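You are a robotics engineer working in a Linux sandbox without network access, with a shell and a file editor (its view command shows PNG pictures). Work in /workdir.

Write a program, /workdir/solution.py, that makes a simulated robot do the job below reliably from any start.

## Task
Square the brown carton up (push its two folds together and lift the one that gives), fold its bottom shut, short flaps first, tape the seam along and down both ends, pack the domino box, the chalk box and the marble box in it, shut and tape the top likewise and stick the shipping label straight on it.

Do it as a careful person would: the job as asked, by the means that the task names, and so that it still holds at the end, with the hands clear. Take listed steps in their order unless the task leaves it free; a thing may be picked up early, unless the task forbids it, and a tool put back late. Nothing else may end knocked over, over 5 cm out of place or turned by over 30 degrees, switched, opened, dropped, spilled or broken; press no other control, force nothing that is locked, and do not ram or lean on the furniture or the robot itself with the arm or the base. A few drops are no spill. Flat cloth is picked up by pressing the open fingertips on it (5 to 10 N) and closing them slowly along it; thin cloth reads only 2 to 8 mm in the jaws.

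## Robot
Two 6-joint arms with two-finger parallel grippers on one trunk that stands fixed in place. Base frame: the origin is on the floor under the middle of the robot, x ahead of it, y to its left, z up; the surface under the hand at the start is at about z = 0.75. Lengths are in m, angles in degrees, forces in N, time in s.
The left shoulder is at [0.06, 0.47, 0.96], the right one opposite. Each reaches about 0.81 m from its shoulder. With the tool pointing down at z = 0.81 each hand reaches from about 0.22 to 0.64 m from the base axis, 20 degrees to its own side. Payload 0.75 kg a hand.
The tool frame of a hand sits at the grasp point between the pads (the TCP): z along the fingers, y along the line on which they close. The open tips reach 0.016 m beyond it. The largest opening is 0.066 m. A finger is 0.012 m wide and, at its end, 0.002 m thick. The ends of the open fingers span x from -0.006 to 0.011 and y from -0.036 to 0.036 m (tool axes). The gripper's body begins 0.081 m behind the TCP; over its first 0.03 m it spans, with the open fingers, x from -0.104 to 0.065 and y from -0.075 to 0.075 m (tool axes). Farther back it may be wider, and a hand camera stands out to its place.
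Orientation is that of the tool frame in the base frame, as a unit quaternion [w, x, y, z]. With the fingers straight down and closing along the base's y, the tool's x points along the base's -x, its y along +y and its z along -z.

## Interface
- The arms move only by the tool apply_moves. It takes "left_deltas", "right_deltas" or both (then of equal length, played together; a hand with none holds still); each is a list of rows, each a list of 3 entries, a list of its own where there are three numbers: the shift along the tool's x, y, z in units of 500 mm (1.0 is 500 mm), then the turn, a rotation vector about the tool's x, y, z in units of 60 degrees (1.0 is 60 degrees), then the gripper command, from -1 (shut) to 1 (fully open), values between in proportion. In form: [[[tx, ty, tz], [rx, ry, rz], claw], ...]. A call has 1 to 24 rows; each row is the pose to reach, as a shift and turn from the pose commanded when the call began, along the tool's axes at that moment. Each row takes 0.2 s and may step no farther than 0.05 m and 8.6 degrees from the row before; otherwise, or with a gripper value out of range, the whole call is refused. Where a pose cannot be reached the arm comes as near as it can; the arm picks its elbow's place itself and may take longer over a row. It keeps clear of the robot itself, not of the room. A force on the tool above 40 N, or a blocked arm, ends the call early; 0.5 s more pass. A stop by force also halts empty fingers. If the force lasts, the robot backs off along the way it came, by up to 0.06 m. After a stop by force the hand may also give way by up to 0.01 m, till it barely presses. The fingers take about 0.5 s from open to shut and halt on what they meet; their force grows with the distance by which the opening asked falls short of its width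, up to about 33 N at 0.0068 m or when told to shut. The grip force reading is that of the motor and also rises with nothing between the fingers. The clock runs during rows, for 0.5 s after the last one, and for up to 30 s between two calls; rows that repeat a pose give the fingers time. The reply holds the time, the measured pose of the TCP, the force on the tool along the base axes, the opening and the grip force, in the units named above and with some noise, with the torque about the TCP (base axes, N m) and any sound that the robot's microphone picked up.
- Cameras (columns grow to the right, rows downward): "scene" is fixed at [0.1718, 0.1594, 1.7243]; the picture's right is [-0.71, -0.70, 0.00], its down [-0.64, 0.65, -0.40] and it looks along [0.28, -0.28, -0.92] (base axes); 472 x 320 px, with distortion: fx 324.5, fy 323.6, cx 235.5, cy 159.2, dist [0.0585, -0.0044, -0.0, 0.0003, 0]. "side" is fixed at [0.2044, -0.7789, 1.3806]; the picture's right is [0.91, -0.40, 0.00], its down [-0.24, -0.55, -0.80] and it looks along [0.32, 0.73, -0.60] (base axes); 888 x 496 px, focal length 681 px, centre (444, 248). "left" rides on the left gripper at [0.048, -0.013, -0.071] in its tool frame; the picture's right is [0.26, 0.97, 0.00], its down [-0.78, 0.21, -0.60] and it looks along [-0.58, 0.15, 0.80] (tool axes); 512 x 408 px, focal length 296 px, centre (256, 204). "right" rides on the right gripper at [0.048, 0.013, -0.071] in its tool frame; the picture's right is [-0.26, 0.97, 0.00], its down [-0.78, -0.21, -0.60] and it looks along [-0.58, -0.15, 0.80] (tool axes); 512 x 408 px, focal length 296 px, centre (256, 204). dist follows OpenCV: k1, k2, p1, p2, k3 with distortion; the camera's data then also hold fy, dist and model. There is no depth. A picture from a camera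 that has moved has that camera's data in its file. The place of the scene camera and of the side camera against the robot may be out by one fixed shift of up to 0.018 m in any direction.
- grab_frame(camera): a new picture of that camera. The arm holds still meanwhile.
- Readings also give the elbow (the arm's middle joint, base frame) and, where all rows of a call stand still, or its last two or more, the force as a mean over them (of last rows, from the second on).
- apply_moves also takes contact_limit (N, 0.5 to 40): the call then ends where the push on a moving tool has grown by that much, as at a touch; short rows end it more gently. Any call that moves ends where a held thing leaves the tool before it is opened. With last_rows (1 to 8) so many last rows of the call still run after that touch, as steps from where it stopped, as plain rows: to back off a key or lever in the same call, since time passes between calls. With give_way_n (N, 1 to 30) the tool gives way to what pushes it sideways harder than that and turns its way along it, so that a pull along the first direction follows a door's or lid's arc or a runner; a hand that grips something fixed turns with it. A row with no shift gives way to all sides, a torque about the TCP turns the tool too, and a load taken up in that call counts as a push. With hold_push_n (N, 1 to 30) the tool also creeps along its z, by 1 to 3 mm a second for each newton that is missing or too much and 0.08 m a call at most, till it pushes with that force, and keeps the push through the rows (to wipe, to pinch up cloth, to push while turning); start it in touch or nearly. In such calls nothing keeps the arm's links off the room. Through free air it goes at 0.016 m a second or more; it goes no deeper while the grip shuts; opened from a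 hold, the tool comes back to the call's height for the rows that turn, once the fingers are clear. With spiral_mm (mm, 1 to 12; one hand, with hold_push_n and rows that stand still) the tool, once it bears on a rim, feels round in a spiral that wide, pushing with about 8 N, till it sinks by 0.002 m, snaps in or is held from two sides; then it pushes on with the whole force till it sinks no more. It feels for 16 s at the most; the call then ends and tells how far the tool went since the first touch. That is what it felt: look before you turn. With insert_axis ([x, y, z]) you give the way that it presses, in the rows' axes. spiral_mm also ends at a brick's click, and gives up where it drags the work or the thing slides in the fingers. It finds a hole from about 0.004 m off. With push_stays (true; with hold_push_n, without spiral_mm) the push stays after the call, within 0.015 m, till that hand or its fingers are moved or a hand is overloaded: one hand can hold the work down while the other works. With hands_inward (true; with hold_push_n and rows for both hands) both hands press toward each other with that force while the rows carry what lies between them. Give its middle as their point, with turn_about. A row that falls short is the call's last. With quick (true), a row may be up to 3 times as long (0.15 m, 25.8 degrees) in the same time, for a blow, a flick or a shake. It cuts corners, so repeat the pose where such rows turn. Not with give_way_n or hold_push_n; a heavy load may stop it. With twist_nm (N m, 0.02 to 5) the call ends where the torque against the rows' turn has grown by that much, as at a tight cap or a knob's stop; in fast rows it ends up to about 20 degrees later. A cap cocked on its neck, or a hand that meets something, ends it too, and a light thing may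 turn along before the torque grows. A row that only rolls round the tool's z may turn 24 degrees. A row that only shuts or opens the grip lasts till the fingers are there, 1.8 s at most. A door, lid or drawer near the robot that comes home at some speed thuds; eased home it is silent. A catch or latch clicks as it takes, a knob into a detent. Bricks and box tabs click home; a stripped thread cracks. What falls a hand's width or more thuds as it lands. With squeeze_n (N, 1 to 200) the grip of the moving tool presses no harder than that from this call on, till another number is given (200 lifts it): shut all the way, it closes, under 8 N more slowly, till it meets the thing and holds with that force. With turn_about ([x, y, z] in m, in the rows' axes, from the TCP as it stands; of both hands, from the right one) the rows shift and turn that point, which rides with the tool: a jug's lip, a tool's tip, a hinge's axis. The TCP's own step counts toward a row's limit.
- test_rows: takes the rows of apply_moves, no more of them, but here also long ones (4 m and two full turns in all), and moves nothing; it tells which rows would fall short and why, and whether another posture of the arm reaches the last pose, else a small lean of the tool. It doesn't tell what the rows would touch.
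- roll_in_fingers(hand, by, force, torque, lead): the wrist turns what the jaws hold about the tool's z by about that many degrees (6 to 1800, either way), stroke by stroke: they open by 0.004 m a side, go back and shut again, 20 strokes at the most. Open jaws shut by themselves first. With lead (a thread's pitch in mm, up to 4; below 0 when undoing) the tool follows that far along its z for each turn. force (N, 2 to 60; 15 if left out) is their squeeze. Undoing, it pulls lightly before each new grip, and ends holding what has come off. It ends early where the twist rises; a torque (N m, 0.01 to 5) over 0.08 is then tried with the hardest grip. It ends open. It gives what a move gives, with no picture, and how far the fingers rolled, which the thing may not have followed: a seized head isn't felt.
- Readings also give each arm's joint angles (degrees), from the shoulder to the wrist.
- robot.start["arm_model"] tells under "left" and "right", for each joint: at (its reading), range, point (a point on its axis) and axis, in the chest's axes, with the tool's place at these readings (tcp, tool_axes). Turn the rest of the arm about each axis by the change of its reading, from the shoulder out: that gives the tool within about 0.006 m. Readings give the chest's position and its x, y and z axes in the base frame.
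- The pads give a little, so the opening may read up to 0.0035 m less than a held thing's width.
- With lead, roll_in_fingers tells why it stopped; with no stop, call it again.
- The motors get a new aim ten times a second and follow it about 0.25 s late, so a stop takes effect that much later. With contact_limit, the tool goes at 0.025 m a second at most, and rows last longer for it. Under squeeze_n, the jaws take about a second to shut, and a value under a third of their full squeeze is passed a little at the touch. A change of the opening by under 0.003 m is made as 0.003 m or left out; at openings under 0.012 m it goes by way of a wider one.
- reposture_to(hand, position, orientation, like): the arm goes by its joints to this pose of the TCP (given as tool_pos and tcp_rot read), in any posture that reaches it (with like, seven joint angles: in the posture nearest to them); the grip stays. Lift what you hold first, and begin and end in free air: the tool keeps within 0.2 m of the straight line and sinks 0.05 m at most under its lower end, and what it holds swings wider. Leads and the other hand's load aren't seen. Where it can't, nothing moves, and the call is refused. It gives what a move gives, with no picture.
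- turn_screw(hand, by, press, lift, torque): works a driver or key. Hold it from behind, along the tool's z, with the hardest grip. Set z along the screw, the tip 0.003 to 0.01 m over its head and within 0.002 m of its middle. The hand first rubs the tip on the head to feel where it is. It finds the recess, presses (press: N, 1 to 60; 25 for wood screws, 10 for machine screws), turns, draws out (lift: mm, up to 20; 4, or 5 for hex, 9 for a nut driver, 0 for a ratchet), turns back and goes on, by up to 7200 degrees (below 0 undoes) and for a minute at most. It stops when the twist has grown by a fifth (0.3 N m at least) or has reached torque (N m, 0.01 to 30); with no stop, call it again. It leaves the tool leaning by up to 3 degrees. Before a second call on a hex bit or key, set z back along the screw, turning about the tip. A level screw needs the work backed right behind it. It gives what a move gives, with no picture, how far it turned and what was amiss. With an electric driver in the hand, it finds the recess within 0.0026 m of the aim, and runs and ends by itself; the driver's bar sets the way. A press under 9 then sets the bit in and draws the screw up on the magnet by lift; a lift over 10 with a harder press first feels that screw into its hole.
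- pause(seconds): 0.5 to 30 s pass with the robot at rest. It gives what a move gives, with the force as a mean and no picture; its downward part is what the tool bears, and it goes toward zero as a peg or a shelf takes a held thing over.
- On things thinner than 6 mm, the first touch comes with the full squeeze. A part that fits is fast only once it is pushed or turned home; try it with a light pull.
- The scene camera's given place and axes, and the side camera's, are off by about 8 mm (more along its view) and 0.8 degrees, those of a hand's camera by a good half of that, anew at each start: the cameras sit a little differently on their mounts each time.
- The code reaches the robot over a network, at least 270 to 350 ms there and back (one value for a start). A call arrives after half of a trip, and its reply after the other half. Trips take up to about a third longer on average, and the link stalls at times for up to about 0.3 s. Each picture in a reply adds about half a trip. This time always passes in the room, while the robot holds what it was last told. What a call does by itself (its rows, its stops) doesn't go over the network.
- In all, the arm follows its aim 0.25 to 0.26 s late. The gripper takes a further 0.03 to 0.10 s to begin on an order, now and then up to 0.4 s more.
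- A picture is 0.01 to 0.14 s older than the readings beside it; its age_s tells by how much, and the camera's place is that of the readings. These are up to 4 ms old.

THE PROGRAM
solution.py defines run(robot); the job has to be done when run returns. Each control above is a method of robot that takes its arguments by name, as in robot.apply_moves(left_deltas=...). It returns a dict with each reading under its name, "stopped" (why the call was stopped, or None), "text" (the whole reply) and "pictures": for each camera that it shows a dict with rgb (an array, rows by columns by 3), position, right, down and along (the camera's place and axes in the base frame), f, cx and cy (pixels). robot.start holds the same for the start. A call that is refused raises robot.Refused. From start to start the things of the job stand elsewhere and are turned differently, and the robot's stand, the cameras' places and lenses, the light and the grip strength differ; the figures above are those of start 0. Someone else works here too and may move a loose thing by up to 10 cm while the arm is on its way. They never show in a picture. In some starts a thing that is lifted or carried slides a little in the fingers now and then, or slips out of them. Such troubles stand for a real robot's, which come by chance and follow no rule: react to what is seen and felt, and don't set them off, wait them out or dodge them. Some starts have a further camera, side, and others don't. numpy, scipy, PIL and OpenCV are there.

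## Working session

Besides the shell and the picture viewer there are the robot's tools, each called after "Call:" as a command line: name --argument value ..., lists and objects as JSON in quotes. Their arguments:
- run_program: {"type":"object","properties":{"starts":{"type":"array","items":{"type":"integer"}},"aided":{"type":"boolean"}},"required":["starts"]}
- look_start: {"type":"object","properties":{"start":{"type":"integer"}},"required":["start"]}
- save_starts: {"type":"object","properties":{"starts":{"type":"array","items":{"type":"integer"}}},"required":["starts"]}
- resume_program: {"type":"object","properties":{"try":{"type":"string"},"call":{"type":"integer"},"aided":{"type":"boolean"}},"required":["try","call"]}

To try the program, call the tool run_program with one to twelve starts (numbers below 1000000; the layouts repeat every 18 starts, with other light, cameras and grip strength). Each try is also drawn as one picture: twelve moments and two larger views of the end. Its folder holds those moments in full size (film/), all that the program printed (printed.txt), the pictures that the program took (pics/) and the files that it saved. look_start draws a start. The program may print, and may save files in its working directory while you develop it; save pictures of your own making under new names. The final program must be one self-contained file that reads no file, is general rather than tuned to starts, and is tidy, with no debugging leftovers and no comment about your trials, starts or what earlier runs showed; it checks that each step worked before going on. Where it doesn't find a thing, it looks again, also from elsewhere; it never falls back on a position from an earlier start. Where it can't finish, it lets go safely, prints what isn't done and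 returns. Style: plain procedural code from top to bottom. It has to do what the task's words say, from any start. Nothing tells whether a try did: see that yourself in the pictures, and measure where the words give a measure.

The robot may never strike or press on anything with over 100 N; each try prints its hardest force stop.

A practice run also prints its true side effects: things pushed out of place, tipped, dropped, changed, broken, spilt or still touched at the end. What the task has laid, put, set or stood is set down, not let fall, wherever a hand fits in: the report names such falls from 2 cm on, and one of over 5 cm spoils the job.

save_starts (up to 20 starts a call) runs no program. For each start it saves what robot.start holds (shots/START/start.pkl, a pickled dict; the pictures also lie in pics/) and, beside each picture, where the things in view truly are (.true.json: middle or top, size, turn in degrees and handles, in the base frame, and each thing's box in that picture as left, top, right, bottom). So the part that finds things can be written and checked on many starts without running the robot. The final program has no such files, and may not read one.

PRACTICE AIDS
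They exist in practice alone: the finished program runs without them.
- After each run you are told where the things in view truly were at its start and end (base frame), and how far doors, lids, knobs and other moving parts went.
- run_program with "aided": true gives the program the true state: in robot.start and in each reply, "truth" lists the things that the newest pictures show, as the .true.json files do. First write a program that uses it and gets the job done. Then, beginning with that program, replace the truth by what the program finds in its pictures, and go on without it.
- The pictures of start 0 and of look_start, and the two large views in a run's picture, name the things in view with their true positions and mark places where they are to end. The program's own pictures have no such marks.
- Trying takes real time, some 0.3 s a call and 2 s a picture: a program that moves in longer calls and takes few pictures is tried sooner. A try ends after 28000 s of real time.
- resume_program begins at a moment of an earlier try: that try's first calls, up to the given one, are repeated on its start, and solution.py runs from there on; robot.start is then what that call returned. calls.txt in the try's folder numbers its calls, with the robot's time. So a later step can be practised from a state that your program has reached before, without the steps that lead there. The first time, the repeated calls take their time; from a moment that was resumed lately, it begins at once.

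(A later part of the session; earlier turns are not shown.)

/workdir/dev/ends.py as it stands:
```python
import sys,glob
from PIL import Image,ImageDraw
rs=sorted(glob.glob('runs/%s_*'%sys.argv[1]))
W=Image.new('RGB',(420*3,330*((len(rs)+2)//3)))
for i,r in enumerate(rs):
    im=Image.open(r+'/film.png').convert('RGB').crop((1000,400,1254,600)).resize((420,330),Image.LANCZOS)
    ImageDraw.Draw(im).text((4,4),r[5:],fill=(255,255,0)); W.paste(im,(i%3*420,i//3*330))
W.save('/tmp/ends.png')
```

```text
truly, parts that move: brown carton left wall turns from 90 (shut) to 0 (open) degrees: 2 at the start, 2 to 132 on the way, 89.3 at the end; brown carton left bottom flap turns from 90 (shut) to 0 (open) degrees: 0 at the start, 0 to 109.7 on the way, 89.7 at the end; brown carton front bottom flap turns from 90 (shut) to 0 (open) degrees: 0 at the start, -1.5 to 90.4 on the way, 90 at the end; brown carton left top flap turns from 90 (shut) to 0 (open) degrees: 0 at the start, 0 to 105.5 on the way, 90 at the end; brown carton front top flap turns from 90 (shut) to 0 (open) degrees: 0 at the start, -59.4 to 90.4 on the way, 90.3 at the end; brown carton back wall turns from 90 (shut) to 0 (open) degrees: 178 at the start, 48 to 178 on the way, 90.7 at the end; brown carton back bottom flap turns from 90 (shut) to 0 (open) degrees: 0 at the start, -1.6 to 90.3 on the way, 90 at the end; brown carton back top flap turns from 90 (shut) to 0 (open) degrees: 0 at the start, -64.8 to 90.3 on the way, 90.3 at the end
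The carton is packed, taped and labelled.

start 500: the program ran to its end; ended at 1292 s after 591 calls; force stops 0; side effects: none; picture: runs/132_start500/film.png
truly, at the start (base frame, m): brown carton middle [0.36, -0.139, 0.752], turned -84.0 degrees; domino box middle [0.324, 0.128, 0.773], turned -87.0 degrees; brown carton inside top [0.316, -0.143, 0.828], turned -84.0 degrees; chalk box middle [0.416, 0.112, 0.77], turned -80.0 degrees; marble box middle [0.41, 0.222, 0.778], turned -76.0 degrees; shipping label middle [0.538, 0.149, 0.831], turned -84.0 degrees; black packing board middle [0.435, 0.174, 0.753], turned -84.0 degrees; label feeder middle [0.564, 0.151, 0.793], turned -84.0 degrees; brown carton left wall middle [0.357, -0.104, 0.758], turned to 2.0 degrees (shut 90.0, open 0.0); brown carton left bottom flap middle [0.272, -0.112, 0.758], turned to 0.0 degrees (shut 90.0, open 0.0); brown carton left top flap middle [0.441, -0.095, 0.758], turned to 0.0 degrees (shut 90.0, open 0.0); brown carton front bottom flap middle [0.272, -0.148, 0.752], turned to 0.0 degrees (shut 90.0, open 0.0); brown carton back bottom flap middle [0.287, -0.297, 0.761], turned to 0.0 degrees (shut 90.0, open 0.0); brown carton back wall middle [0.375, -0.288, 0.761], turned to 178.0 degrees (shut 90.0, open 0.0); brown carton front top flap middle [0.449, -0.13, 0.752], turned to 0.0 degrees (shut 90.0, open 0.0); brown carton right bottom flap middle [0.294, -0.331, 0.754], turned to -0.0 degrees (shut 90.0, open 0.0)
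truly, at the end (base frame, m): brown carton middle [0.348, -0.235, 0.802], turned 151.0 degrees; domino box middle [0.356, -0.15, 0.774], turned 151.0 degrees; brown carton inside top [0.385, -0.168, 0.758], turned 151.0 degrees; chalk box middle [0.352, -0.15, 0.805], turned -28.0 degrees; marble box middle [0.449, -0.204, 0.78], turned -119.0 degrees; shipping label middle [0.396, -0.139, 0.855], turned -117.0 degrees; brown carton front top flap middle [0.367, -0.202, 0.853], turned to 90.3 degrees (shut 90.0, open 0.0); brown carton left top flap middle [0.449, -0.203, 0.849], turned to 90.0 degrees (shut 90.0, open 0.0); brown carton right top flap middle [0.32, -0.131, 0.849], turned to 90.0 degrees (shut 90.0, open 0.0); brown carton back top flap middle [0.402, -0.133, 0.853], turned to 90.3 degrees (shut 90.0, open 0.0); brown carton front bottom flap middle [0.367, -0.202, 0.752], turned to 90.0 degrees (shut 90.0, open 0.0); brown carton left wall middle [0.482, -0.221, 0.802], turned to 88.9 degrees (shut 90.0, open 0.0); red tape gun middle [0.425, -0.544, 0.785], turned 15.0 degrees; brown carton right wall middle [0.286, -0.113, 0.802], turned to 88.9 degrees (shut 90.0, open 0.0); brown carton left bottom flap middle [0.449, -0.203, 0.755], turned to 89.7 degrees (shut 90.0, open 0.0); brown carton right bottom flap middle [0.32, -0.131, 0.755], turned to 89.7 degrees (shut 90.0, open 0.0)
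truly, parts that move: brown carton left wall turns from 90 (shut) to 0 (open) degrees: 2 at the start, 2 to 135 on the way, 88.9 at the end; brown carton left bottom flap turns from 90 (shut) to 0 (open) degrees: 0 at the start, 0 to 108.5 on the way, 89.7 at the end; brown carton left top flap turns from 90 (shut) to 0 (open) degrees: 0 at the start, -0.2 to 102.5 on the way, 90 at the end; brown carton front bottom flap turns from 90 (shut) to 0 (open) degrees: 0 at the start, -1.4 to 90.3 on the way, 90 at the end; brown carton back bottom flap turns from 90 (shut) to 0 (open) degrees: 0 at the start, -1.5 to 90.3 on the way, 90 at the end; brown carton back wall turns from 90 (shut) to 0 (open) degrees: 178 at the start, 45 to 178 on the way, 91.1 at the end; brown carton front top flap turns from 90 (shut) to 0 (open) degrees: 0 at the start, -66.5 to 90.3 on the way, 90.3 at the end; brown carton right bottom flap turns from 90 (shut) to 0 (open) degrees: -0 at the start, -0 to 102.3 on the way, 89.7 at the end
The carton is packed, taped and labelled.

start 513: the program ran to its end; ended at 1584 s after 715 calls; force stops 0; side effects: none; picture: runs/132_start513/film.png
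truly, at the start (base frame, m): brown carton middle [0.416, -0.11, 0.752], turned -106.0 degrees; domino box middle [0.249, 0.155, 0.773], turned -93.0 degrees; brown carton inside top [0.373, -0.097, 0.829], turned -106.0 degrees; chalk box middle [0.339, 0.13, 0.77], turned -86.0 degrees; marble box middle [0.344, 0.24, 0.778], turned -82.0 degrees; shipping label middle [0.464, 0.155, 0.831], turned -90.0 degrees; brown carton front bottom flap middle [0.33, -0.086, 0.752], turned to 0.1 degrees (shut 90.0, open 0.0); brown carton left bottom flap middle [0.344, -0.053, 0.758], turned to 0.0 degrees (shut 90.0, open 0.0); brown carton left wall middle [0.425, -0.076, 0.759], turned to 2.0 degrees (shut 90.0, open 0.0); brown carton back bottom flap middle [0.29, -0.23, 0.761], turned to 0.0 degrees (shut 90.0, open 0.0); brown carton back wall middle [0.375, -0.254, 0.761], turned to 178.0 degrees (shut 90.0, open 0.0); brown carton right bottom flap middle [0.284, -0.265, 0.755], turned to 0.0 degrees (shut 90.0, open 0.0); black packing board middle [0.364, 0.19, 0.753], turned -90.0 degrees; label feeder middle [0.49, 0.155, 0.793], turned -90.0 degrees; brown carton right wall middle [0.366, -0.288, 0.755], turned to 2.0 degrees (shut 90.0, open 0.0); brown carton left top flap middle [0.507, -0.099, 0.759], turned to 0.0 degrees (shut 90.0, open 0.0)
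truly, at the end (base frame, m): brown carton middle [0.425, -0.086, 0.802], turned -23.0 degrees; domino box middle [0.365, -0.143, 0.774], turned 157.0 degrees; brown carton inside top [0.395, -0.157, 0.758], turned -23.0 degrees; chalk box middle [0.362, -0.143, 0.805], turned -23.0 degrees; marble box middle [0.461, -0.186, 0.78], turned -23.0 degrees; shipping label middle [0.404, -0.128, 0.855], turned -112.0 degrees; brown carton back top flap middle [0.377, -0.192, 0.853], turned to 90.2 degrees (shut 90.0, open 0.0); brown carton back wall middle [0.362, -0.227, 0.802], turned to 89.1 degrees (shut 90.0, open 0.0); red tape gun middle [0.371, -0.471, 0.785], turned 13.0 degrees; brown carton left top flap middle [0.325, -0.129, 0.849], turned to 89.9 degrees (shut 90.0, open 0.0); green side board middle [0.364, -0.49, 0.753], turned -90.0 degrees; brown carton right top flap middle [0.461, -0.185, 0.849], turned to 89.9 degrees (shut 90.0, open 0.0); brown carton front top flap middle [0.41, -0.122, 0.853], turned to 90.3 degrees (shut 90.0, open 0.0); black packing board middle [0.364, 0.19, 0.753], turned -90.0 degrees; brown carton back bottom flap middle [0.377, -0.192, 0.752], turned to 90.0 degrees (shut 90.0, open 0.0); brown carton left wall middle [0.29, -0.113, 0.802], turned to 90.9 degrees (shut 90.0, open 0.0)
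truly, parts that move: brown carton front bottom flap turns from 90 (shut) to 0 (open) degrees: 0.1 at the start, 0.1 to 90.3 on the way, 90 at the end; brown carton left bottom flap turns from 90 (shut) to 0 (open) degrees: 0 at the start, 0 to 103.1 on the way, 89.7 at the end; brown carton left wall turns from 90 (shut) to 0 (open) degrees: 2 at the start, 2 to 135 on the way, 90.9 at the end; brown carton back bottom flap turns from 90 (shut) to 0 (open) degrees: 0 at the start, -2.1 to 90.3 on the way, 90 at the end; brown carton back wall turns from 90 (shut) to 0 (open) degrees: 178 at the start, 45 to 178 on the way, 89.1 at the end; brown carton right bottom flap turns from 90 (shut) to 0 (open) degrees: 0 at the start, 0 to 111 on the way, 89.7 at the end; brown carton right wall turns from 90 (shut) to 0 (open) degrees: 2 at the start, 2 to 135 on the way, 90.9 at the end; brown carton left top flap turns from 90 (shut) to 0 (open) degrees: 0 at the start, 0 to 103.9 on the way, 89.9 at the end
The carton is packed, taped and labelled.

start 526: the program ran to its end; ended at 1369 s after 626 calls; force stops 0; side effects: none; picture: runs/132_start526/film.png
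truly, at the start (base frame, m): brown carton middle [0.46, -0.139, 0.752], turned -122.0 degrees; domino box middle [0.402, 0.13, 0.773], turned -86.0 degrees; brown carton inside top [0.422, -0.116, 0.828], turned -122.0 degrees; chalk box middle [0.494, 0.117, 0.77], turned -79.0 degrees; marble box middle [0.486, 0.226, 0.778], turned -75.0 degrees; shipping label middle [0.615, 0.157, 0.831], turned -83.0 degrees; black packing board middle [0.512, 0.179, 0.753], turned -83.0 degrees; brown carton front bottom flap middle [0.384, -0.092, 0.752], turned to 0.0 degrees (shut 90.0, open 0.0); brown carton back bottom flap middle [0.305, -0.22, 0.761], turned to 0.0 degrees (shut 90.0, open 0.0); brown carton left bottom flap middle [0.406, -0.064, 0.758], turned to 0.0 degrees (shut 90.0, open 0.0); label feeder middle [0.641, 0.16, 0.793], turned -83.0 degrees; brown carton left wall middle [0.478, -0.109, 0.758], turned to 2.0 degrees (shut 90.0, open 0.0); brown carton back wall middle [0.381, -0.266, 0.761], turned to 178.0 degrees (shut 90.0, open 0.0); brown carton left top flap middle [0.55, -0.154, 0.758], turned to 0.0 degrees (shut 90.0, open 0.0); brown carton front top flap middle [0.535, -0.186, 0.752], turned to 0.0 degrees (shut 90.0, open 0.0); brown carton back top flap middle [0.456, -0.313, 0.761], turned to 0.0 degrees (shut 90.0, open 0.0)
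truly, at the end (base frame, m): brown carton middle [0.355, -0.23, 0.802], turned 156.0 degrees; domino box middle [0.355, -0.144, 0.774], turned -23.0 degrees; brown carton inside top [0.386, -0.16, 0.758], turned 156.0 degrees; chalk box middle [0.354, -0.145, 0.805], turned -24.0 degrees; marble box middle [0.453, -0.189, 0.78], turned -24.0 degrees; shipping label middle [0.392, -0.129, 0.855], turned -112.0 degrees; brown carton front top flap middle [0.37, -0.195, 0.853], turned to 90.2 degrees (shut 90.0, open 0.0); brown carton right top flap middle [0.316, -0.128, 0.849], turned to 89.9 degrees (shut 90.0, open 0.0); brown carton left top flap middle [0.45, -0.189, 0.849], turned to 89.9 degrees (shut 90.0, open 0.0); brown carton back top flap middle [0.395, -0.122, 0.853], turned to 90.3 degrees (shut 90.0, open 0.0); brown carton front bottom flap middle [0.37, -0.195, 0.752], turned to 90.0 degrees (shut 90.0, open 0.0); brown carton right wall middle [0.28, -0.114, 0.802], turned to 87.4 degrees (shut 90.0, open 0.0); brown carton left wall middle [0.485, -0.203, 0.802], turned to 87.4 degrees (shut 90.0, open 0.0); brown carton left bottom flap middle [0.45, -0.189, 0.755], turned to 89.7 degrees (shut 90.0, open 0.0); red tape gun middle [0.47, -0.553, 0.785], turned 11.0 degrees; green side board middle [0.466, -0.566, 0.753], turned -90.0 degrees
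truly, parts that move: brown carton front bottom flap turns from 90 (shut) to 0 (open) degrees: 0 at the start, -2.1 to 90.3 on the way, 90 at the end; brown carton back bottom flap turns from 90 (shut) to 0 (open) degrees: 0 at the start, -2.5 to 90.3 on the way, 90 at the end; brown carton left bottom flap turns from 90 (shut) to 0 (open) degrees: 0 at the start, 0 to 105.6 on the way, 89.7 at the end; brown carton left wall turns from 90 (shut) to 0 (open) degrees: 2 at the start, 2 to 135 on the way, 87.4 at the end; brown carton back wall turns from 90 (shut) to 0 (open) degrees: 178 at the start, 45 to 178 on the way, 92.6 at the end; brown carton left top flap turns from 90 (shut) to 0 (open) degrees: 0 at the start, -0.8 to 104.3 on the way, 89.9 at the end; brown carton front top flap turns from 90 (shut) to 0 (open) degrees: 0 at the start, -67 to 90.3 on the way, 90.2 at the end; brown carton back top flap turns from 90 (shut) to 0 (open) degrees: 0 at the start, -59.5 to 90.3 on the way, 90.3 at the end
The carton is packed, taped and labelled.

start 539: the program ran to its end; ended at 1356 s after 609 calls; force stops 0; side effects: none; picture: runs/132_start539/film.png
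truly, at the start (base frame, m): brown carton middle [0.336, -0.197, 0.752], turned -83.0 degrees; domino box middle [0.254, 0.068, 0.773], turned -89.0 degrees; brown carton inside top [0.292, -0.203, 0.828], turned -83.0 degrees; chalk box middle [0.345, 0.048, 0.77], turned -82.0 degrees; marble box middle [0.343, 0.159, 0.778], turned -78.0 degrees; shipping label middle [0.468, 0.081, 0.831], turned -86.0 degrees; brown carton back top flap middle [0.443, -0.335, 0.761], turned to 0.0 degrees (shut 90.0, open 0.0); brown carton front top flap middle [0.424, -0.186, 0.752], turned to 0.0 degrees (shut 90.0, open 0.0); brown carton left top flap middle [0.416, -0.152, 0.758], turned to 0.0 degrees (shut 90.0, open 0.0); brown carton back wall middle [0.354, -0.346, 0.761], turned to 178.0 degrees (shut 90.0, open 0.0); brown carton left wall middle [0.332, -0.162, 0.758], turned to 2.0 degrees (shut 90.0, open 0.0); brown carton right top flap middle [0.443, -0.37, 0.754], turned to -0.0 degrees (shut 90.0, open 0.0); brown carton right wall middle [0.359, -0.381, 0.754], turned to 2.0 degrees (shut 90.0, open 0.0); label feeder middle [0.494, 0.083, 0.793], turned -86.0 degrees; black packing board middle [0.366, 0.11, 0.753], turned -86.0 degrees; brown carton back bottom flap middle [0.266, -0.357, 0.761], turned to 0.0 degrees (shut 90.0, open 0.0)
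truly, at the end (base frame, m): brown carton middle [0.373, -0.232, 0.802], turned 156.0 degrees; domino box middle [0.372, -0.148, 0.774], turned 156.0 degrees; brown carton inside top [0.404, -0.162, 0.758], turned 156.0 degrees; chalk box middle [0.369, -0.147, 0.805], turned -23.0 degrees; marble box middle [0.47, -0.192, 0.78], turned -24.0 degrees; shipping label middle [0.412, -0.133, 0.855], turned -111.0 degrees; brown carton front top flap middle [0.388, -0.197, 0.853], turned to 90.2 degrees (shut 90.0, open 0.0); brown carton right top flap middle [0.335, -0.131, 0.849], turned to 89.9 degrees (shut 90.0, open 0.0); brown carton left top flap middle [0.469, -0.192, 0.849], turned to 89.9 degrees (shut 90.0, open 0.0); brown carton back top flap middle [0.416, -0.125, 0.853], turned to 90.2 degrees (shut 90.0, open 0.0); red tape gun middle [0.374, -0.573, 0.785], turned 11.0 degrees; brown carton front bottom flap middle [0.388, -0.197, 0.752], turned to 90.0 degrees (shut 90.0, open 0.0); brown carton right wall middle [0.3, -0.116, 0.802], turned to 88.7 degrees (shut 90.0, open 0.0); brown carton left wall middle [0.505, -0.206, 0.802], turned to 88.7 degrees (shut 90.0, open 0.0); green side board middle [0.364, -0.59, 0.753], turned -90.0 degrees; brown carton right bottom flap middle [0.335, -0.131, 0.755], turned to 89.7 degrees (shut 90.0, open 0.0)
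truly, parts that move: brown carton back top flap turns from 90 (shut) to 0 (open) degrees: 0 at the start, -61.4 to 90.3 on the way, 90.2 at the end; brown carton front top flap turns from 90 (shut) to 0 (open) degrees: 0 at the start, -66.5 to 90.3 on the way, 90.2 at the end; brown carton left top flap turns from 90 (shut) to 0 (open) degrees: 0 at the start, -0.3 to 102.9 on the way, 89.9 at the end; brown carton back wall turns from 90 (shut) to 0 (open) degrees: 178 at the start, 45 to 178 on the way, 91.3 at the end; brown carton left wall turns from 90 (shut) to 0 (open) degrees: 2 at the start, 2 to 135 on the way, 88.7 at the end; brown carton right top flap turns from 90 (shut) to 0 (open) degrees: -0 at the start, -0 to 102 on the way, 89.9 at the end; brown carton right wall turns from 90 (shut) to 0 (open) degrees: 2 at the start, 2 to 135 on the way, 88.7 at the end; brown carton back bottom flap turns from 90 (shut) to 0 (open) degrees: 0 at the start, -1.5 to 90.3 on the way, 90 at the end
The carton is packed, taped and labelled.

start 552: the program ran to its end; ended at 1271 s after 592 calls; force stops 0; side effects: none; picture: runs/132_start552/film.png
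truly, at the start (base frame, m): brown carton middle [0.424, -0.092, 0.752], turned -88.0 degrees; domino box middle [0.375, 0.133, 0.773], turned -85.0 degrees; brown carton inside top [0.38, -0.094, 0.828], turned -88.0 degrees; chalk box middle [0.468, 0.121, 0.77], turned -78.0 degrees; marble box middle [0.457, 0.231, 0.778], turned -74.0 degrees; shipping label middle [0.588, 0.164, 0.831], turned -82.0 degrees; brown carton front bottom flap middle [0.336, -0.095, 0.752], turned to 0.0 degrees (shut 90.0, open 0.0); brown carton left bottom flap middle [0.338, -0.06, 0.758], turned to 0.0 degrees (shut 90.0, open 0.0); brown carton back bottom flap middle [0.342, -0.245, 0.761], turned to 0.0 degrees (shut 90.0, open 0.0); brown carton left wall middle [0.423, -0.057, 0.758], turned to 2.0 degrees (shut 90.0, open 0.0); brown carton back wall middle [0.43, -0.242, 0.761], turned to 178.0 degrees (shut 90.0, open 0.0); brown carton right bottom flap middle [0.347, -0.28, 0.754], turned to -0.0 degrees (shut 90.0, open 0.0); brown carton right wall middle [0.432, -0.277, 0.754], turned to 2.0 degrees (shut 90.0, open 0.0); brown carton front top flap middle [0.513, -0.088, 0.752], turned to 0.0 degrees (shut 90.0, open 0.0); brown carton left top flap middle [0.508, -0.053, 0.758], turned to 0.0 degrees (shut 90.0, open 0.0); brown carton back top flap middle [0.519, -0.238, 0.761], turned to 0.0 degrees (shut 90.0, open 0.0)
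truly, at the end (base frame, m): brown carton middle [0.351, -0.225, 0.802], turned 152.0 degrees; domino box middle [0.357, -0.142, 0.774], turned 153.0 degrees; brown carton inside top [0.386, -0.157, 0.758], turned 152.0 degrees; chalk box middle [0.356, -0.14, 0.805], turned 152.0 degrees; marble box middle [0.451, -0.192, 0.78], turned -117.0 degrees; shipping label middle [0.398, -0.129, 0.855], turned -117.0 degrees; brown carton front top flap middle [0.368, -0.192, 0.853], turned to 90.2 degrees (shut 90.0, open 0.0); brown carton left top flap middle [0.45, -0.191, 0.849], turned to 89.9 degrees (shut 90.0, open 0.0); brown carton right top flap middle [0.32, -0.122, 0.849], turned to 89.9 degrees (shut 90.0, open 0.0); brown carton back top flap middle [0.402, -0.122, 0.853], turned to 90.2 degrees (shut 90.0, open 0.0); brown carton front bottom flap middle [0.368, -0.192, 0.752], turned to 90.0 degrees (shut 90.0, open 0.0); brown carton left wall middle [0.485, -0.209, 0.802], turned to 89.1 degrees (shut 90.0, open 0.0); brown carton right wall middle [0.286, -0.105, 0.802], turned to 89.1 degrees (shut 90.0, open 0.0); red tape gun middle [0.468, -0.525, 0.785], turned 11.0 degrees; brown carton left bottom flap middle [0.45, -0.191, 0.755], turned to 89.7 degrees (shut 90.0, open 0.0); brown carton right bottom flap middle [0.32, -0.122, 0.755], turned to 89.7 degrees (shut 90.0, open 0.0)
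truly, parts that move: brown carton front bottom flap turns from 90 (shut) to 0 (open) degrees: 0 at the start, -1.6 to 90.3 on the way, 90 at the end; brown carton left bottom flap turns from 90 (shut) to 0 (open) degrees: 0 at the start, 0 to 104.8 on the way, 89.7 at the end; brown carton back bottom flap turns from 90 (shut) to 0 (open) degrees: 0 at the start, -1.7 to 90.3 on the way, 90 at the end; brown carton left wall turns from 90 (shut) to 0 (open) degrees: 2 at the start, 2 to 135 on the way, 89.1 at the end; brown carton back wall turns from 90 (shut) to 0 (open) degrees: 178 at the start, 45 to 178 on the way, 90.9 at the end; brown carton right bottom flap turns from 90 (shut) to 0 (open) degrees: -0 at the start, -0.1 to 105.6 on the way, 89.7 at the end; brown carton right wall turns from 90 (shut) to 0 (open) degrees: 2 at the start, 2 to 135 on the way, 89.1 at the end; brown carton front top flap turns from 90 (shut) to 0 (open) degrees: 0 at the start, -67.1 to 90.3 on the way, 90.2 at the end
The carton is packed, taped and labelled.

start 565: the program ran to its end; ended at 1301 s after 599 calls; force stops 0; side effects: none; picture: runs/132_start565/film.png
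truly, at the start (base frame, m): brown carton middle [0.47, -0.075, 0.752], turned -90.0 degrees; domino box middle [0.349, 0.155, 0.773], turned -93.0 degrees; brown carton inside top [0.425, -0.075, 0.828], turned -90.0 degrees; chalk box middle [0.439, 0.13, 0.77], turned -86.0 degrees; marble box middle [0.444, 0.24, 0.778], turned -82.0 degrees; shipping label middle [0.564, 0.155, 0.831], turned -90.0 degrees; brown carton front bottom flap middle [0.381, -0.075, 0.752], turned to 0.0 degrees (shut 90.0, open 0.0); brown carton left bottom flap middle [0.385, -0.04, 0.758], turned to 0.0 degrees (shut 90.0, open 0.0); brown carton back bottom flap middle [0.381, -0.225, 0.761], turned to 0.0 degrees (shut 90.0, open 0.0); brown carton right bottom flap middle [0.385, -0.26, 0.754], turned to -0.0 degrees (shut 90.0, open 0.0); brown carton left wall middle [0.47, -0.04, 0.758], turned to 2.0 degrees (shut 90.0, open 0.0); brown carton back wall middle [0.47, -0.225, 0.761], turned to 178.0 degrees (shut 90.0, open 0.0); brown carton right wall middle [0.47, -0.26, 0.754], turned to 2.0 degrees (shut 90.0, open 0.0); black packing board middle [0.464, 0.19, 0.753], turned -90.0 degrees; brown carton left top flap middle [0.555, -0.04, 0.758], turned to 0.0 degrees (shut 90.0, open 0.0); brown carton front top flap middle [0.559, -0.075, 0.752], turned to 0.0 degrees (shut 90.0, open 0.0)
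truly, at the end (base frame, m): brown carton middle [0.424, -0.099, 0.802], turned -28.0 degrees; domino box middle [0.357, -0.15, 0.774], turned 152.0 degrees; brown carton inside top [0.388, -0.167, 0.758], turned -28.0 degrees; chalk box middle [0.357, -0.151, 0.805], turned -28.0 degrees; marble box middle [0.453, -0.206, 0.78], turned -28.0 degrees; shipping label middle [0.402, -0.134, 0.855], turned -116.0 degrees; brown carton back top flap middle [0.368, -0.2, 0.853], turned to 90.2 degrees (shut 90.0, open 0.0); brown carton back wall middle [0.35, -0.234, 0.802], turned to 89.2 degrees (shut 90.0, open 0.0); brown carton left top flap middle [0.321, -0.133, 0.849], turned to 89.9 degrees (shut 90.0, open 0.0); brown carton right top flap middle [0.452, -0.2, 0.849], turned to 89.9 degrees (shut 90.0, open 0.0); brown carton front top flap middle [0.406, -0.133, 0.853], turned to 90.2 degrees (shut 90.0, open 0.0); brown carton back bottom flap middle [0.368, -0.2, 0.752], turned to 90.0 degrees (shut 90.0, open 0.0); red tape gun middle [0.464, -0.477, 0.785], turned 9.0 degrees; brown carton left wall middle [0.288, -0.114, 0.802], turned to 90.8 degrees (shut 90.0, open 0.0); brown carton right wall middle [0.485, -0.219, 0.802], turned to 90.8 degrees (shut 90.0, open 0.0); green side board middle [0.464, -0.49, 0.753], turned -90.0 degrees
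truly, parts that move: brown carton front bottom flap turns from 90 (shut) to 0 (open) degrees: 0 at the start, 0 to 90.3 on the way, 90 at the end; brown carton left bottom flap turns from 90 (shut) to 0 (open) degrees: 0 at the start, 0 to 106.2 on the way, 89.7 at the end; brown carton back bottom flap turns from 90 (shut) to 0 (open) degrees: 0 at the start, -1.7 to 90.3 on the way, 90 at the end; brown carton right bottom flap turns from 90 (shut) to 0 (open) degrees: -0 at the start, -0 to 111.3 on the way, 89.7 at the end; brown carton left wall turns from 90 (shut) to 0 (open) degrees: 2 at the start, 2 to 135 on the way, 90.8 at the end; brown carton back wall turns from 90 (shut) to 0 (open) degrees: 178 at the start, 45 to 178 on the way, 89.2 at the end; brown carton right wall turns from 90 (shut) to 0 (open) degrees: 2 at the start, 2 to 135 on the way, 90.8 at the end; brown carton left top flap turns from 90 (shut) to 0 (open) degrees: 0 at the start, 0 to 107.3 on the way, 89.9 at the end
The carton is packed, taped and labelled.

start 578: the program ran to its end; ended at 1338 s after 626 calls; force stops 0; side effects: none; picture: runs/132_start578/film.png
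truly, at the start (base frame, m): brown carton middle [0.44, -0.13, 0.752], turned -105.0 degrees; domino box middle [0.317, 0.127, 0.773], turned -94.0 degrees; brown carton inside top [0.397, -0.118, 0.828], turned -105.0 degrees; chalk box middle [0.407, 0.101, 0.77], turned -87.0 degrees; marble box middle [0.414, 0.21, 0.778], turned -83.0 degrees; shipping label middle [0.532, 0.123, 0.831], turned -91.0 degrees; brown carton front bottom flap middle [0.354, -0.106, 0.752], turned to 0.0 degrees (shut 90.0, open 0.0); brown carton left bottom flap middle [0.367, -0.073, 0.758], turned to 0.0 degrees (shut 90.0, open 0.0); brown carton back bottom flap middle [0.314, -0.251, 0.761], turned to 0.0 degrees (shut 90.0, open 0.0); brown carton left wall middle [0.449, -0.096, 0.758], turned to 2.0 degrees (shut 90.0, open 0.0); brown carton right bottom flap middle [0.309, -0.286, 0.754], turned to -0.0 degrees (shut 90.0, open 0.0); brown carton back wall middle [0.4, -0.274, 0.761], turned to 178.0 degrees (shut 90.0, open 0.0); black packing board middle [0.433, 0.16, 0.753], turned -91.0 degrees; brown carton right wall middle [0.391, -0.308, 0.754], turned to 2.0 degrees (shut 90.0, open 0.0); label feeder middle [0.558, 0.123, 0.793], turned -91.0 degrees; brown carton left top flap middle [0.531, -0.118, 0.758], turned to 0.0 degrees (shut 90.0, open 0.0)
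truly, at the end (base frame, m): brown carton middle [0.34, -0.231, 0.802], turned 147.0 degrees; domino box middle [0.354, -0.146, 0.774], turned 147.0 degrees; brown carton inside top [0.382, -0.166, 0.758], turned 147.0 degrees; chalk box middle [0.354, -0.149, 0.805], turned -32.0 degrees; marble box middle [0.442, -0.206, 0.78], turned -123.0 degrees; shipping label middle [0.395, -0.14, 0.855], turned -122.0 degrees; brown carton front top flap middle [0.361, -0.199, 0.853], turned to 90.2 degrees (shut 90.0, open 0.0); brown carton left top flap middle [0.443, -0.206, 0.849], turned to 89.9 degrees (shut 90.0, open 0.0); brown carton right top flap middle [0.32, -0.126, 0.849], turned to 89.9 degrees (shut 90.0, open 0.0); brown carton back top flap middle [0.401, -0.133, 0.853], turned to 90.3 degrees (shut 90.0, open 0.0); brown carton front bottom flap middle [0.361, -0.199, 0.752], turned to 90.0 degrees (shut 90.0, open 0.0); brown carton left wall middle [0.475, -0.226, 0.802], turned to 89.2 degrees (shut 90.0, open 0.0); red tape gun middle [0.425, -0.537, 0.785], turned 11.0 degrees; brown carton right wall middle [0.287, -0.105, 0.802], turned to 89.2 degrees (shut 90.0, open 0.0); brown carton left bottom flap middle [0.443, -0.206, 0.755], turned to 89.7 degrees (shut 90.0, open 0.0); green side board middle [0.42, -0.554, 0.753], turned -89.0 degrees
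truly, parts that move: brown carton front bottom flap turns from 90 (shut) to 0 (open) degrees: 0 at the start, -1.5 to 90.3 on the way, 90 at the end; brown carton left bottom flap turns from 90 (shut) to 0 (open) degrees: 0 at the start, 0 to 111.7 on the way, 89.7 at the end; brown carton back bottom flap turns from 90 (shut) to 0 (open) degrees: 0 at the start, -1.8 to 90.3 on the way, 90 at the end; brown carton left wall turns from 90 (shut) to 0 (open) degrees: 2 at the start, 2 to 135 on the way, 89.2 at the end; brown carton right bottom flap turns from 90 (shut) to 0 (open) degrees: -0 at the start, -0 to 104.2 on the way, 89.7 at the end; brown carton back wall turns from 90 (shut) to 0 (open) degrees: 178 at the start, 45 to 178 on the way, 90.8 at the end; brown carton right wall turns from 90 (shut) to 0 (open) degrees: 2 at the start, 2 to 135 on the way, 89.2 at the end; brown carton left top flap turns from 90 (shut) to 0 (open) degrees: 0 at the start, 0 to 102.5 on the way, 89.9 at the end
The carton is packed, taped and labelled.

start 591: the program ran to its end; ended at 1350 s after 615 calls; force stops 0; side effects: none; picture: runs/132_start591/film.png
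truly, at the start (base frame, m): brown carton middle [0.407, -0.023, 0.752], turned -105.0 degrees; domino box middle [0.3, 0.22, 0.773], turned -93.0 degrees; brown carton inside top [0.364, -0.011, 0.828], turned -105.0 degrees; chalk box middle [0.389, 0.194, 0.77], turned -86.0 degrees; marble box middle [0.395, 0.304, 0.778], turned -82.0 degrees; shipping label middle [0.515, 0.219, 0.831], turned -90.0 degrees; brown carton front bottom flap middle [0.322, 0.0, 0.752], turned to 0.0 degrees (shut 90.0, open 0.0); brown carton back bottom flap middle [0.282, -0.144, 0.761], turned to 0.0 degrees (shut 90.0, open 0.0); brown carton back wall middle [0.368, -0.168, 0.761], turned to 178.0 degrees (shut 90.0, open 0.0); brown carton left bottom flap middle [0.335, 0.033, 0.758], turned to 0.0 degrees (shut 90.0, open 0.0); brown carton left wall middle [0.417, 0.011, 0.758], turned to 2.0 degrees (shut 90.0, open 0.0); brown carton front top flap middle [0.493, -0.047, 0.752], turned to 0.0 degrees (shut 90.0, open 0.0); brown carton back top flap middle [0.453, -0.191, 0.761], turned to 0.0 degrees (shut 90.0, open 0.0); brown carton left top flap middle [0.498, -0.012, 0.758], turned to 0.0 degrees (shut 90.0, open 0.0); black packing board middle [0.415, 0.254, 0.753], turned -90.0 degrees; label feeder middle [0.541, 0.219, 0.793], turned -90.0 degrees
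truly, at the end (base frame, m): brown carton middle [0.359, -0.238, 0.802], turned 153.0 degrees; domino box middle [0.363, -0.154, 0.774], turned -27.0 degrees; chalk box middle [0.361, -0.152, 0.805], turned -27.0 degrees; marble box middle [0.459, -0.205, 0.78], turned -118.0 degrees; shipping label middle [0.403, -0.139, 0.855], turned -115.0 degrees; brown carton front top flap middle [0.376, -0.204, 0.853], turned to 90.2 degrees (shut 90.0, open 0.0); brown carton right top flap middle [0.327, -0.134, 0.849], turned to 90.0 degrees (shut 90.0, open 0.0); brown carton left top flap middle [0.457, -0.203, 0.849], turned to 89.9 degrees (shut 90.0, open 0.0); red tape gun middle [0.44, -0.461, 0.785], turned 8.0 degrees; brown carton back top flap middle [0.407, -0.133, 0.853], turned to 90.3 degrees (shut 90.0, open 0.0); black packing board middle [0.415, 0.254, 0.753], turned -90.0 degrees; green side board middle [0.431, -0.482, 0.753], turned -93.0 degrees; brown carton front bottom flap middle [0.376, -0.204, 0.752], turned to 90.0 degrees (shut 90.0, open 0.0); brown carton right wall middle [0.292, -0.118, 0.802], turned to 88.1 degrees (shut 90.0, open 0.0); brown carton left wall middle [0.492, -0.219, 0.802], turned to 88.1 degrees (shut 90.0, open 0.0); brown carton left bottom flap middle [0.457, -0.203, 0.755], turned to 89.7 degrees (shut 90.0, open 0.0)
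truly, parts that move: brown carton front bottom flap turns from 90 (shut) to 0 (open) degrees: 0 at the start, -1.5 to 90.3 on the way, 90 at the end; brown carton back bottom flap turns from 90 (shut) to 0 (open) degrees: 0 at the start, -1.5 to 90.3 on the way, 90 at the end; brown carton back wall turns from 90 (shut) to 0 (open) degrees: 178 at the start, 45 to 178 on the way, 91.9 at the end; brown carton left bottom flap turns from 90 (shut) to 0 (open) degrees: 0 at the start, 0 to 106.4 on the way, 89.7 at the end; brown carton left wall turns from 90 (shut) to 0 (open) degrees: 2 at the start, 2 to 135 on the way, 88.1 at the end; brown carton front top flap turns from 90 (shut) to 0 (open) degrees: 0 at the start, -67 to 90.3 on the way, 90.2 at the end; brown carton back top flap turns from 90 (shut) to 0 (open) degrees: 0 at the start, -59.8 to 90.3 on the way, 90.3 at the end; brown carton left top flap turns from 90 (shut) to 0 (open) degrees: 0 at the start, 0 to 106.4 on the way, 89.9 at the end
The carton is packed, taped and labelled.

start 604: the program ran to its end; ended at 1209 s after 543 calls; force stops 0; side effects: none; picture: runs/132_start604/film.png
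truly, at the start (base frame, m): brown carton middle [0.448, -0.08, 0.752], turned -108.0 degrees; domino box middle [0.368, 0.176, 0.773], turned -87.0 degrees; brown carton inside top [0.406, -0.067, 0.828], turned -108.0 degrees; chalk box middle [0.46, 0.16, 0.77], turned -80.0 degrees; marble box middle [0.454, 0.27, 0.778], turned -76.0 degrees; shipping label middle [0.582, 0.197, 0.831], turned -84.0 degrees; brown carton front bottom flap middle [0.364, -0.053, 0.752], turned to 0.0 degrees (shut 90.0, open 0.0); brown carton back bottom flap middle [0.319, -0.196, 0.761], turned to 0.0 degrees (shut 90.0, open 0.0); brown carton left bottom flap middle [0.378, -0.021, 0.758], turned to 0.0 degrees (shut 90.0, open 0.0); brown carton back wall middle [0.403, -0.223, 0.761], turned to 178.0 degrees (shut 90.0, open 0.0); brown carton right bottom flap middle [0.312, -0.231, 0.754], turned to -0.0 degrees (shut 90.0, open 0.0); brown carton left wall middle [0.459, -0.047, 0.758], turned to 2.0 degrees (shut 90.0, open 0.0); brown carton right wall middle [0.393, -0.257, 0.754], turned to 2.0 degrees (shut 90.0, open 0.0); brown carton front top flap middle [0.533, -0.107, 0.752], turned to 0.0 degrees (shut 90.0, open 0.0); brown carton back top flap middle [0.488, -0.25, 0.761], turned to 0.0 degrees (shut 90.0, open 0.0); brown carton left top flap middle [0.54, -0.072, 0.758], turned to 0.0 degrees (shut 90.0, open 0.0)
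truly, at the end (base frame, m): brown carton middle [0.426, -0.086, 0.802], turned -24.0 degrees; domino box middle [0.366, -0.144, 0.774], turned -24.0 degrees; brown carton inside top [0.395, -0.157, 0.758], turned -24.0 degrees; chalk box middle [0.363, -0.142, 0.805], turned -24.0 degrees; marble box middle [0.465, -0.188, 0.78], turned -114.0 degrees; shipping label middle [0.582, 0.197, 0.831], turned -84.0 degrees; brown carton back top flap middle [0.375, -0.199, 0.876], turned to 52.1 degrees (shut 90.0, open 0.0); brown carton back wall middle [0.363, -0.227, 0.802], turned to 89.7 degrees (shut 90.0, open 0.0); brown carton left top flap middle [0.327, -0.127, 0.851], turned to 87.4 degrees (shut 90.0, open 0.0); brown carton right top flap middle [0.462, -0.186, 0.851], turned to 87.4 degrees (shut 90.0, open 0.0); brown carton front top flap middle [0.414, -0.114, 0.876], turned to 52.1 degrees (shut 90.0, open 0.0); brown carton back bottom flap middle [0.379, -0.192, 0.752], turned to 90.0 degrees (shut 90.0, open 0.0); brown carton left wall middle [0.292, -0.111, 0.802], turned to 90.3 degrees (shut 90.0, open 0.0); brown carton right wall middle [0.497, -0.202, 0.802], turned to 90.3 degrees (shut 90.0, open 0.0); green side board middle [0.476, -0.507, 0.753], turned -87.0 degrees; brown carton left bottom flap middle [0.327, -0.127, 0.755], turned to 89.7 degrees (shut 90.0, open 0.0)
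truly, parts that move: brown carton front bottom flap turns from 90 (shut) to 0 (open) degrees: 0 at the start, 0 to 90.3 on the way, 90 at the end; brown carton back bottom flap turns from 90 (shut) to 0 (open) degrees: 0 at the start, -1.7 to 90.3 on the way, 90 at the end; brown carton left bottom flap turns from 90 (shut) to 0 (open) degrees: 0 at the start, 0 to 102 on the way, 89.7 at the end; brown carton back wall turns from 90 (shut) to 0 (open) degrees: 178 at the start, 45 to 178 on the way, 89.7 at the end; brown carton right bottom flap turns from 90 (shut) to 0 (open) degrees: -0 at the start, -0 to 101.5 on the way, 89.7 at the end; brown carton left wall turns from 90 (shut) to 0 (open) degrees: 2 at the start, 2 to 135 on the way, 90.3 at the end; brown carton right wall turns from 90 (shut) to 0 (open) degrees: 2 at the start, 2 to 135 on the way, 90.3 at the end; brown carton front top flap turns from 90 (shut) to 0 (open) degrees: 0 at the start, -61 to 90.3 on the way, 52.1 at the end
Not done: shutting and taping the top; sticking the label on. Reason: the gun has slipped out of the hand.
```

```bash
cd /workdir; python dev/ends.py 132; sed -n '505,543p' runs/132_start604/calls.txt | awk '{printf "%s:%.1f%s ", $1, $2-p, ($4=="apply_moves"?"":"_"substr($4,1,4)); p=$2}'; ls runs/132_start604/pics | grep png | tail -12 | tr '\n' ' '
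```

```text
505:1105.4 506:1.1 507:1.6 508:3.3 509:1.8 510:1.2_repo 511:1.0_repo 512:1.2 513:1.6 514:2.1 515:1.1 516:1.8 517:3.3 518:2.6 519:2.7 520:4.5 521:2.2 522:2.3 523:1.1 524:1.8 525:4.6 526:2.6 527:2.7 528:4.5 529:2.3 530:2.2 531:4.7 532:3.9 533:1.6_repo 534:5.8 535:4.9 536:2.7 537:4.2 538:2.3 539:1.5 540:2.4 541:4.3 542:2.4 543:5.5 464_right.png 467_right.png 470_right.png 473_right.png 476_left.png 478_right.png 487_left.png 490_right.png 534_right.png 539_right.png 551_right.png 554_left.png 
```

View /tmp/ends.png

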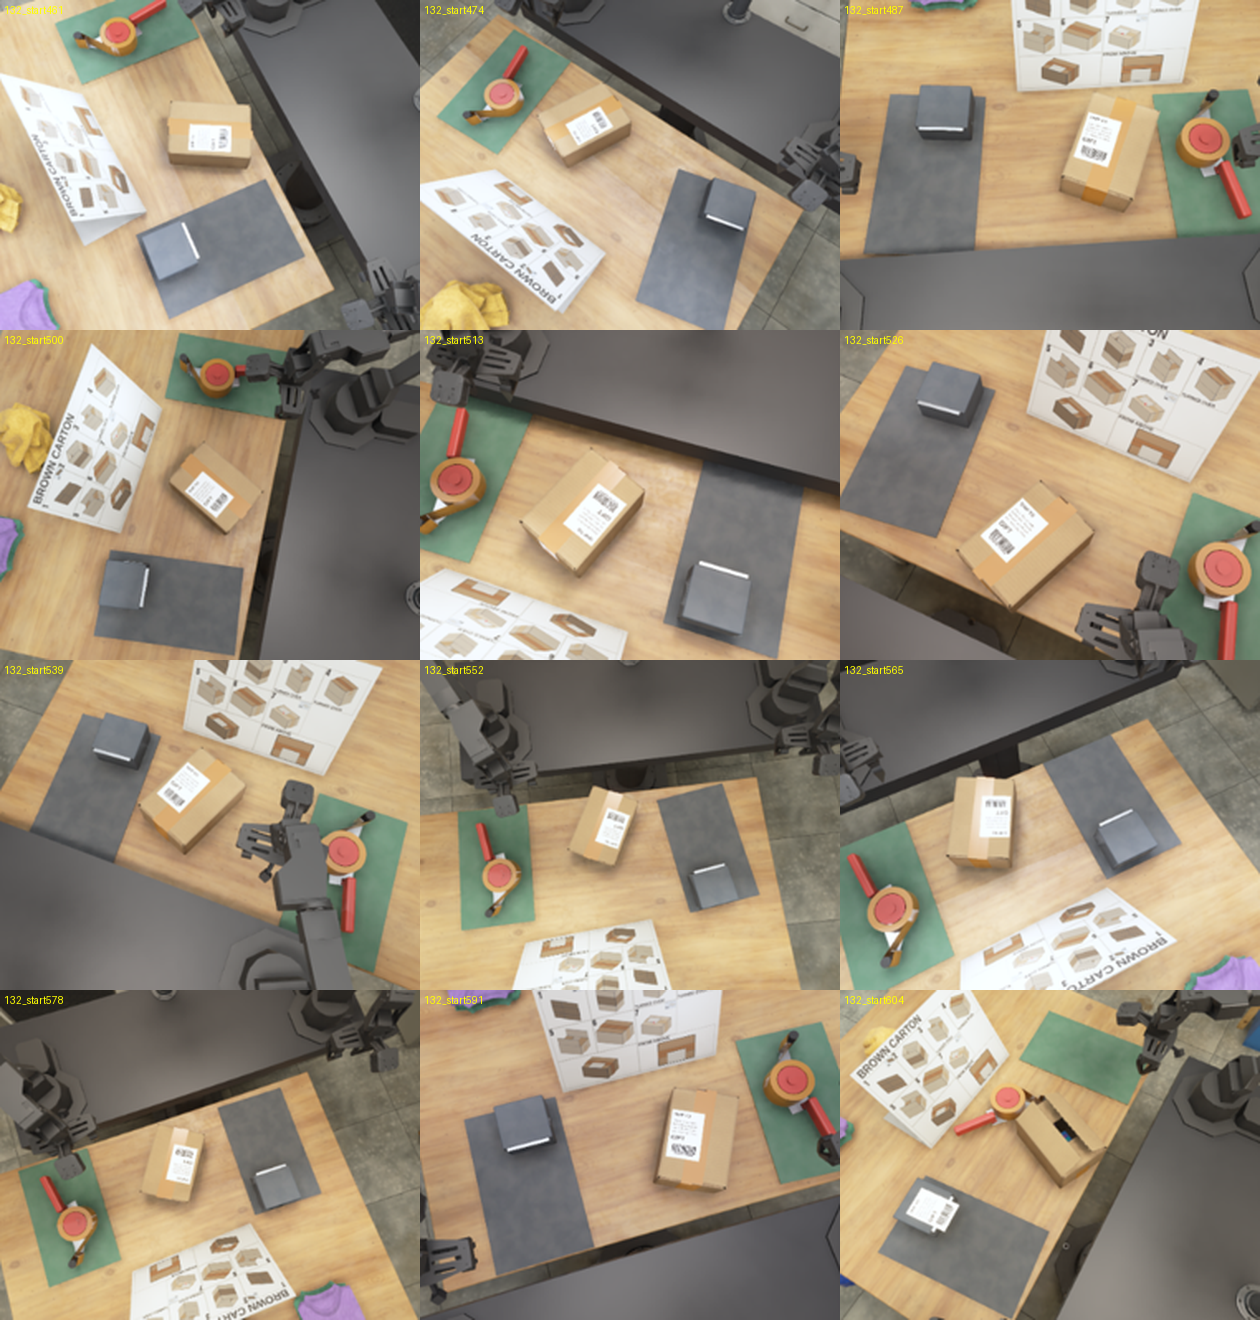

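View /workdir/runs/132_start604/film.png

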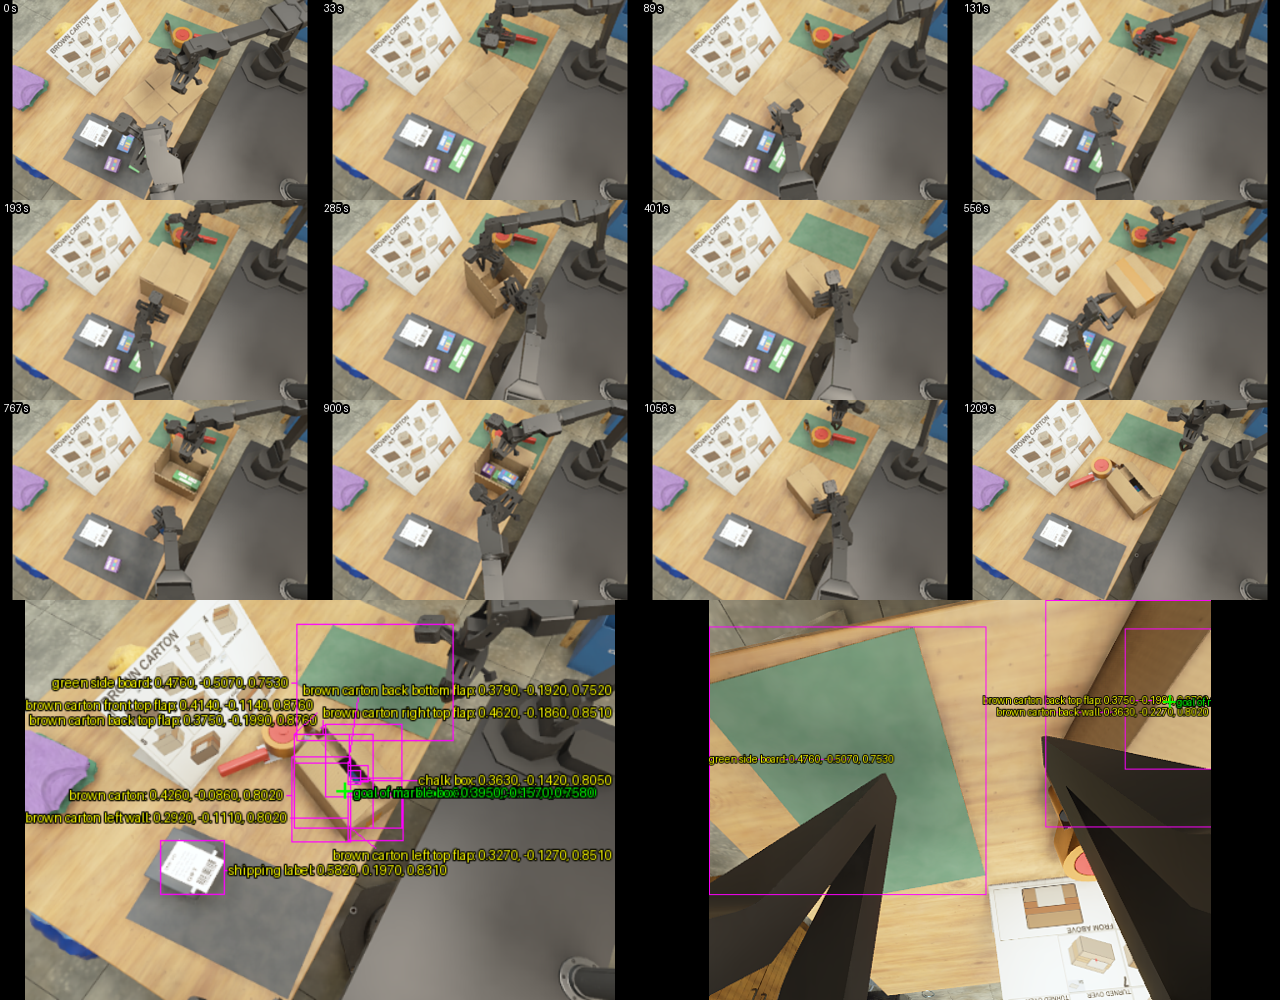

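```bash
cd /workdir && sed -n '474,533p' runs/132_start604/calls.txt | awk '{printf "%s:%.1f%s ", $1, $2-p, ($4=="apply_moves"?"":"_"substr($4,1,4)); p=$2}'; echo; echo; sed -n '140,215p' runs/132_start604/calls.txt | awk '{printf "%s:%.1f%s ", $1, $2-p, ($4=="apply_moves"?"":"_"substr($4,1,4)); p=$2}'; echo; ls runs/132_start604/pics | grep png | tr '\n' ' ' | sed 's/.png//g; s/_left/L/g; s/_right/R/g'; cat dev/mont.py; cat runs/132_start604/pics/551_right.json | tr -d ' \n' | cut -c1-600
```

```text
474:1033.3 475:1.3 476:1.2 477:1.5 478:2.5 479:3.6 480:1.4_paus 481:0.3_grab 482:6.4 483:4.1 484:1.4_paus 485:0.4_grab 486:1.6 487:2.1 488:1.8 489:4.3 490:2.3 491:5.8 492:4.7 493:1.8_repo 494:2.7 495:2.8 496:1.4_paus 497:0.3_grab 498:4.0 499:1.4_paus 500:0.3_grab 501:1.8 502:2.3 503:2.2 504:2.5 505:1.9 506:1.1 507:1.6 508:3.3 509:1.8 510:1.2_repo 511:1.0_repo 512:1.2 513:1.6 514:2.1 515:1.1 516:1.8 517:3.3 518:2.6 519:2.7 520:4.5 521:2.2 522:2.3 523:1.1 524:1.8 525:4.6 526:2.6 527:2.7 528:4.5 529:2.3 530:2.2 531:4.7 532:3.9 533:1.6_repo 

140:302.1 141:1.5 142:3.4 143:1.9 144:1.9 145:1.3 146:3.2 147:3.5 148:1.3 149:1.3 150:1.5 151:2.4 152:2.5 153:1.3 154:1.3 155:1.5 156:2.5 157:5.8 158:1.3 159:1.7 160:1.4 161:5.6 162:2.5 163:2.7 164:1.2 165:1.3 166:1.5 167:2.4 168:3.5 169:1.4_paus 170:0.3_grab 171:6.4 172:4.1 173:1.4_paus 174:0.3_grab 175:1.5 176:2.0 177:1.9 178:4.2 179:2.2 180:5.7 181:4.6 182:1.7_repo 183:2.6 184:2.2 185:1.4_paus 186:0.4_grab 187:3.6 188:1.4_paus 189:0.3_grab 190:1.7 191:2.3 192:1.9 193:2.5 194:1.4 195:2.1 196:1.3_paus 197:0.3_grab 198:4.2 199:2.7 200:1.3_paus 201:0.4_grab 202:1.4 203:1.7 204:1.3 205:4.4 206:2.5 207:3.2 208:1.2 209:1.4 210:1.5 211:1.2 212:5.8 213:2.3 214:2.9 215:1.6 
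000L 000R 000_scene 000_side 006L 007R 011L 012R 015L 017R 021L 022R 026L 027R 031L 032R 036L 037R 041L 042R 046L 047R 053L 055R 070L 072R 102L 105R 109R 113L 115R 129L 133R 136R 140L 142R 153L 157R 204R 209R 222R 225L 234R 238L 278L 281R 284L 287R 304L 308R 313L 315R 325L 328R 337L 341R 344L 358R 366L 377R 379R 382L 396R 404L 415R 417R 420L 432R 436L 439L 442L 451L 462R 464R 467R 470R 473R 476L 478R 487L 490R 534R 539R 551R 554L import sys,glob
from PIL import Image,ImageDraw
run,a,b=sys.argv[1],int(sys.argv[2]),int(sys.argv[3]); cols=int(sys.argv[4]) if len(sys.argv)>4 else 5
fs=[f for f in sorted(glob.glob('runs/%s/pics/*.png'%run)) if a<=int(f.split('/')[-1].split('_')[0])<=b]
w=1400//cols; h=w*408//512
W=Image.new('RGB',(w*cols,h*((len(fs)+cols-1)//cols)))
for i,f in enumerate(fs):
    im=Image.open(f).convert('RGB').resize((w,h),Image.LANCZOS); ImageDraw.Draw(im).text((4,4),f.split('/')[-1][:-4],fill=(255,255,0)); W.paste(im,(i%cols*w,i//cols*h))
W.save('/tmp/m.png'); print(len(fs))
{"position":[0.4859,-0.252,1.0499],"right":[-0.8493,0.306,0.4301],"down":[0.0685,-0.7441,0.6645],"along":[0.5234,0.5938,0.6111],"f":296.5,"cx":256.0,"cy":204.0,"age_s":0.024}
```

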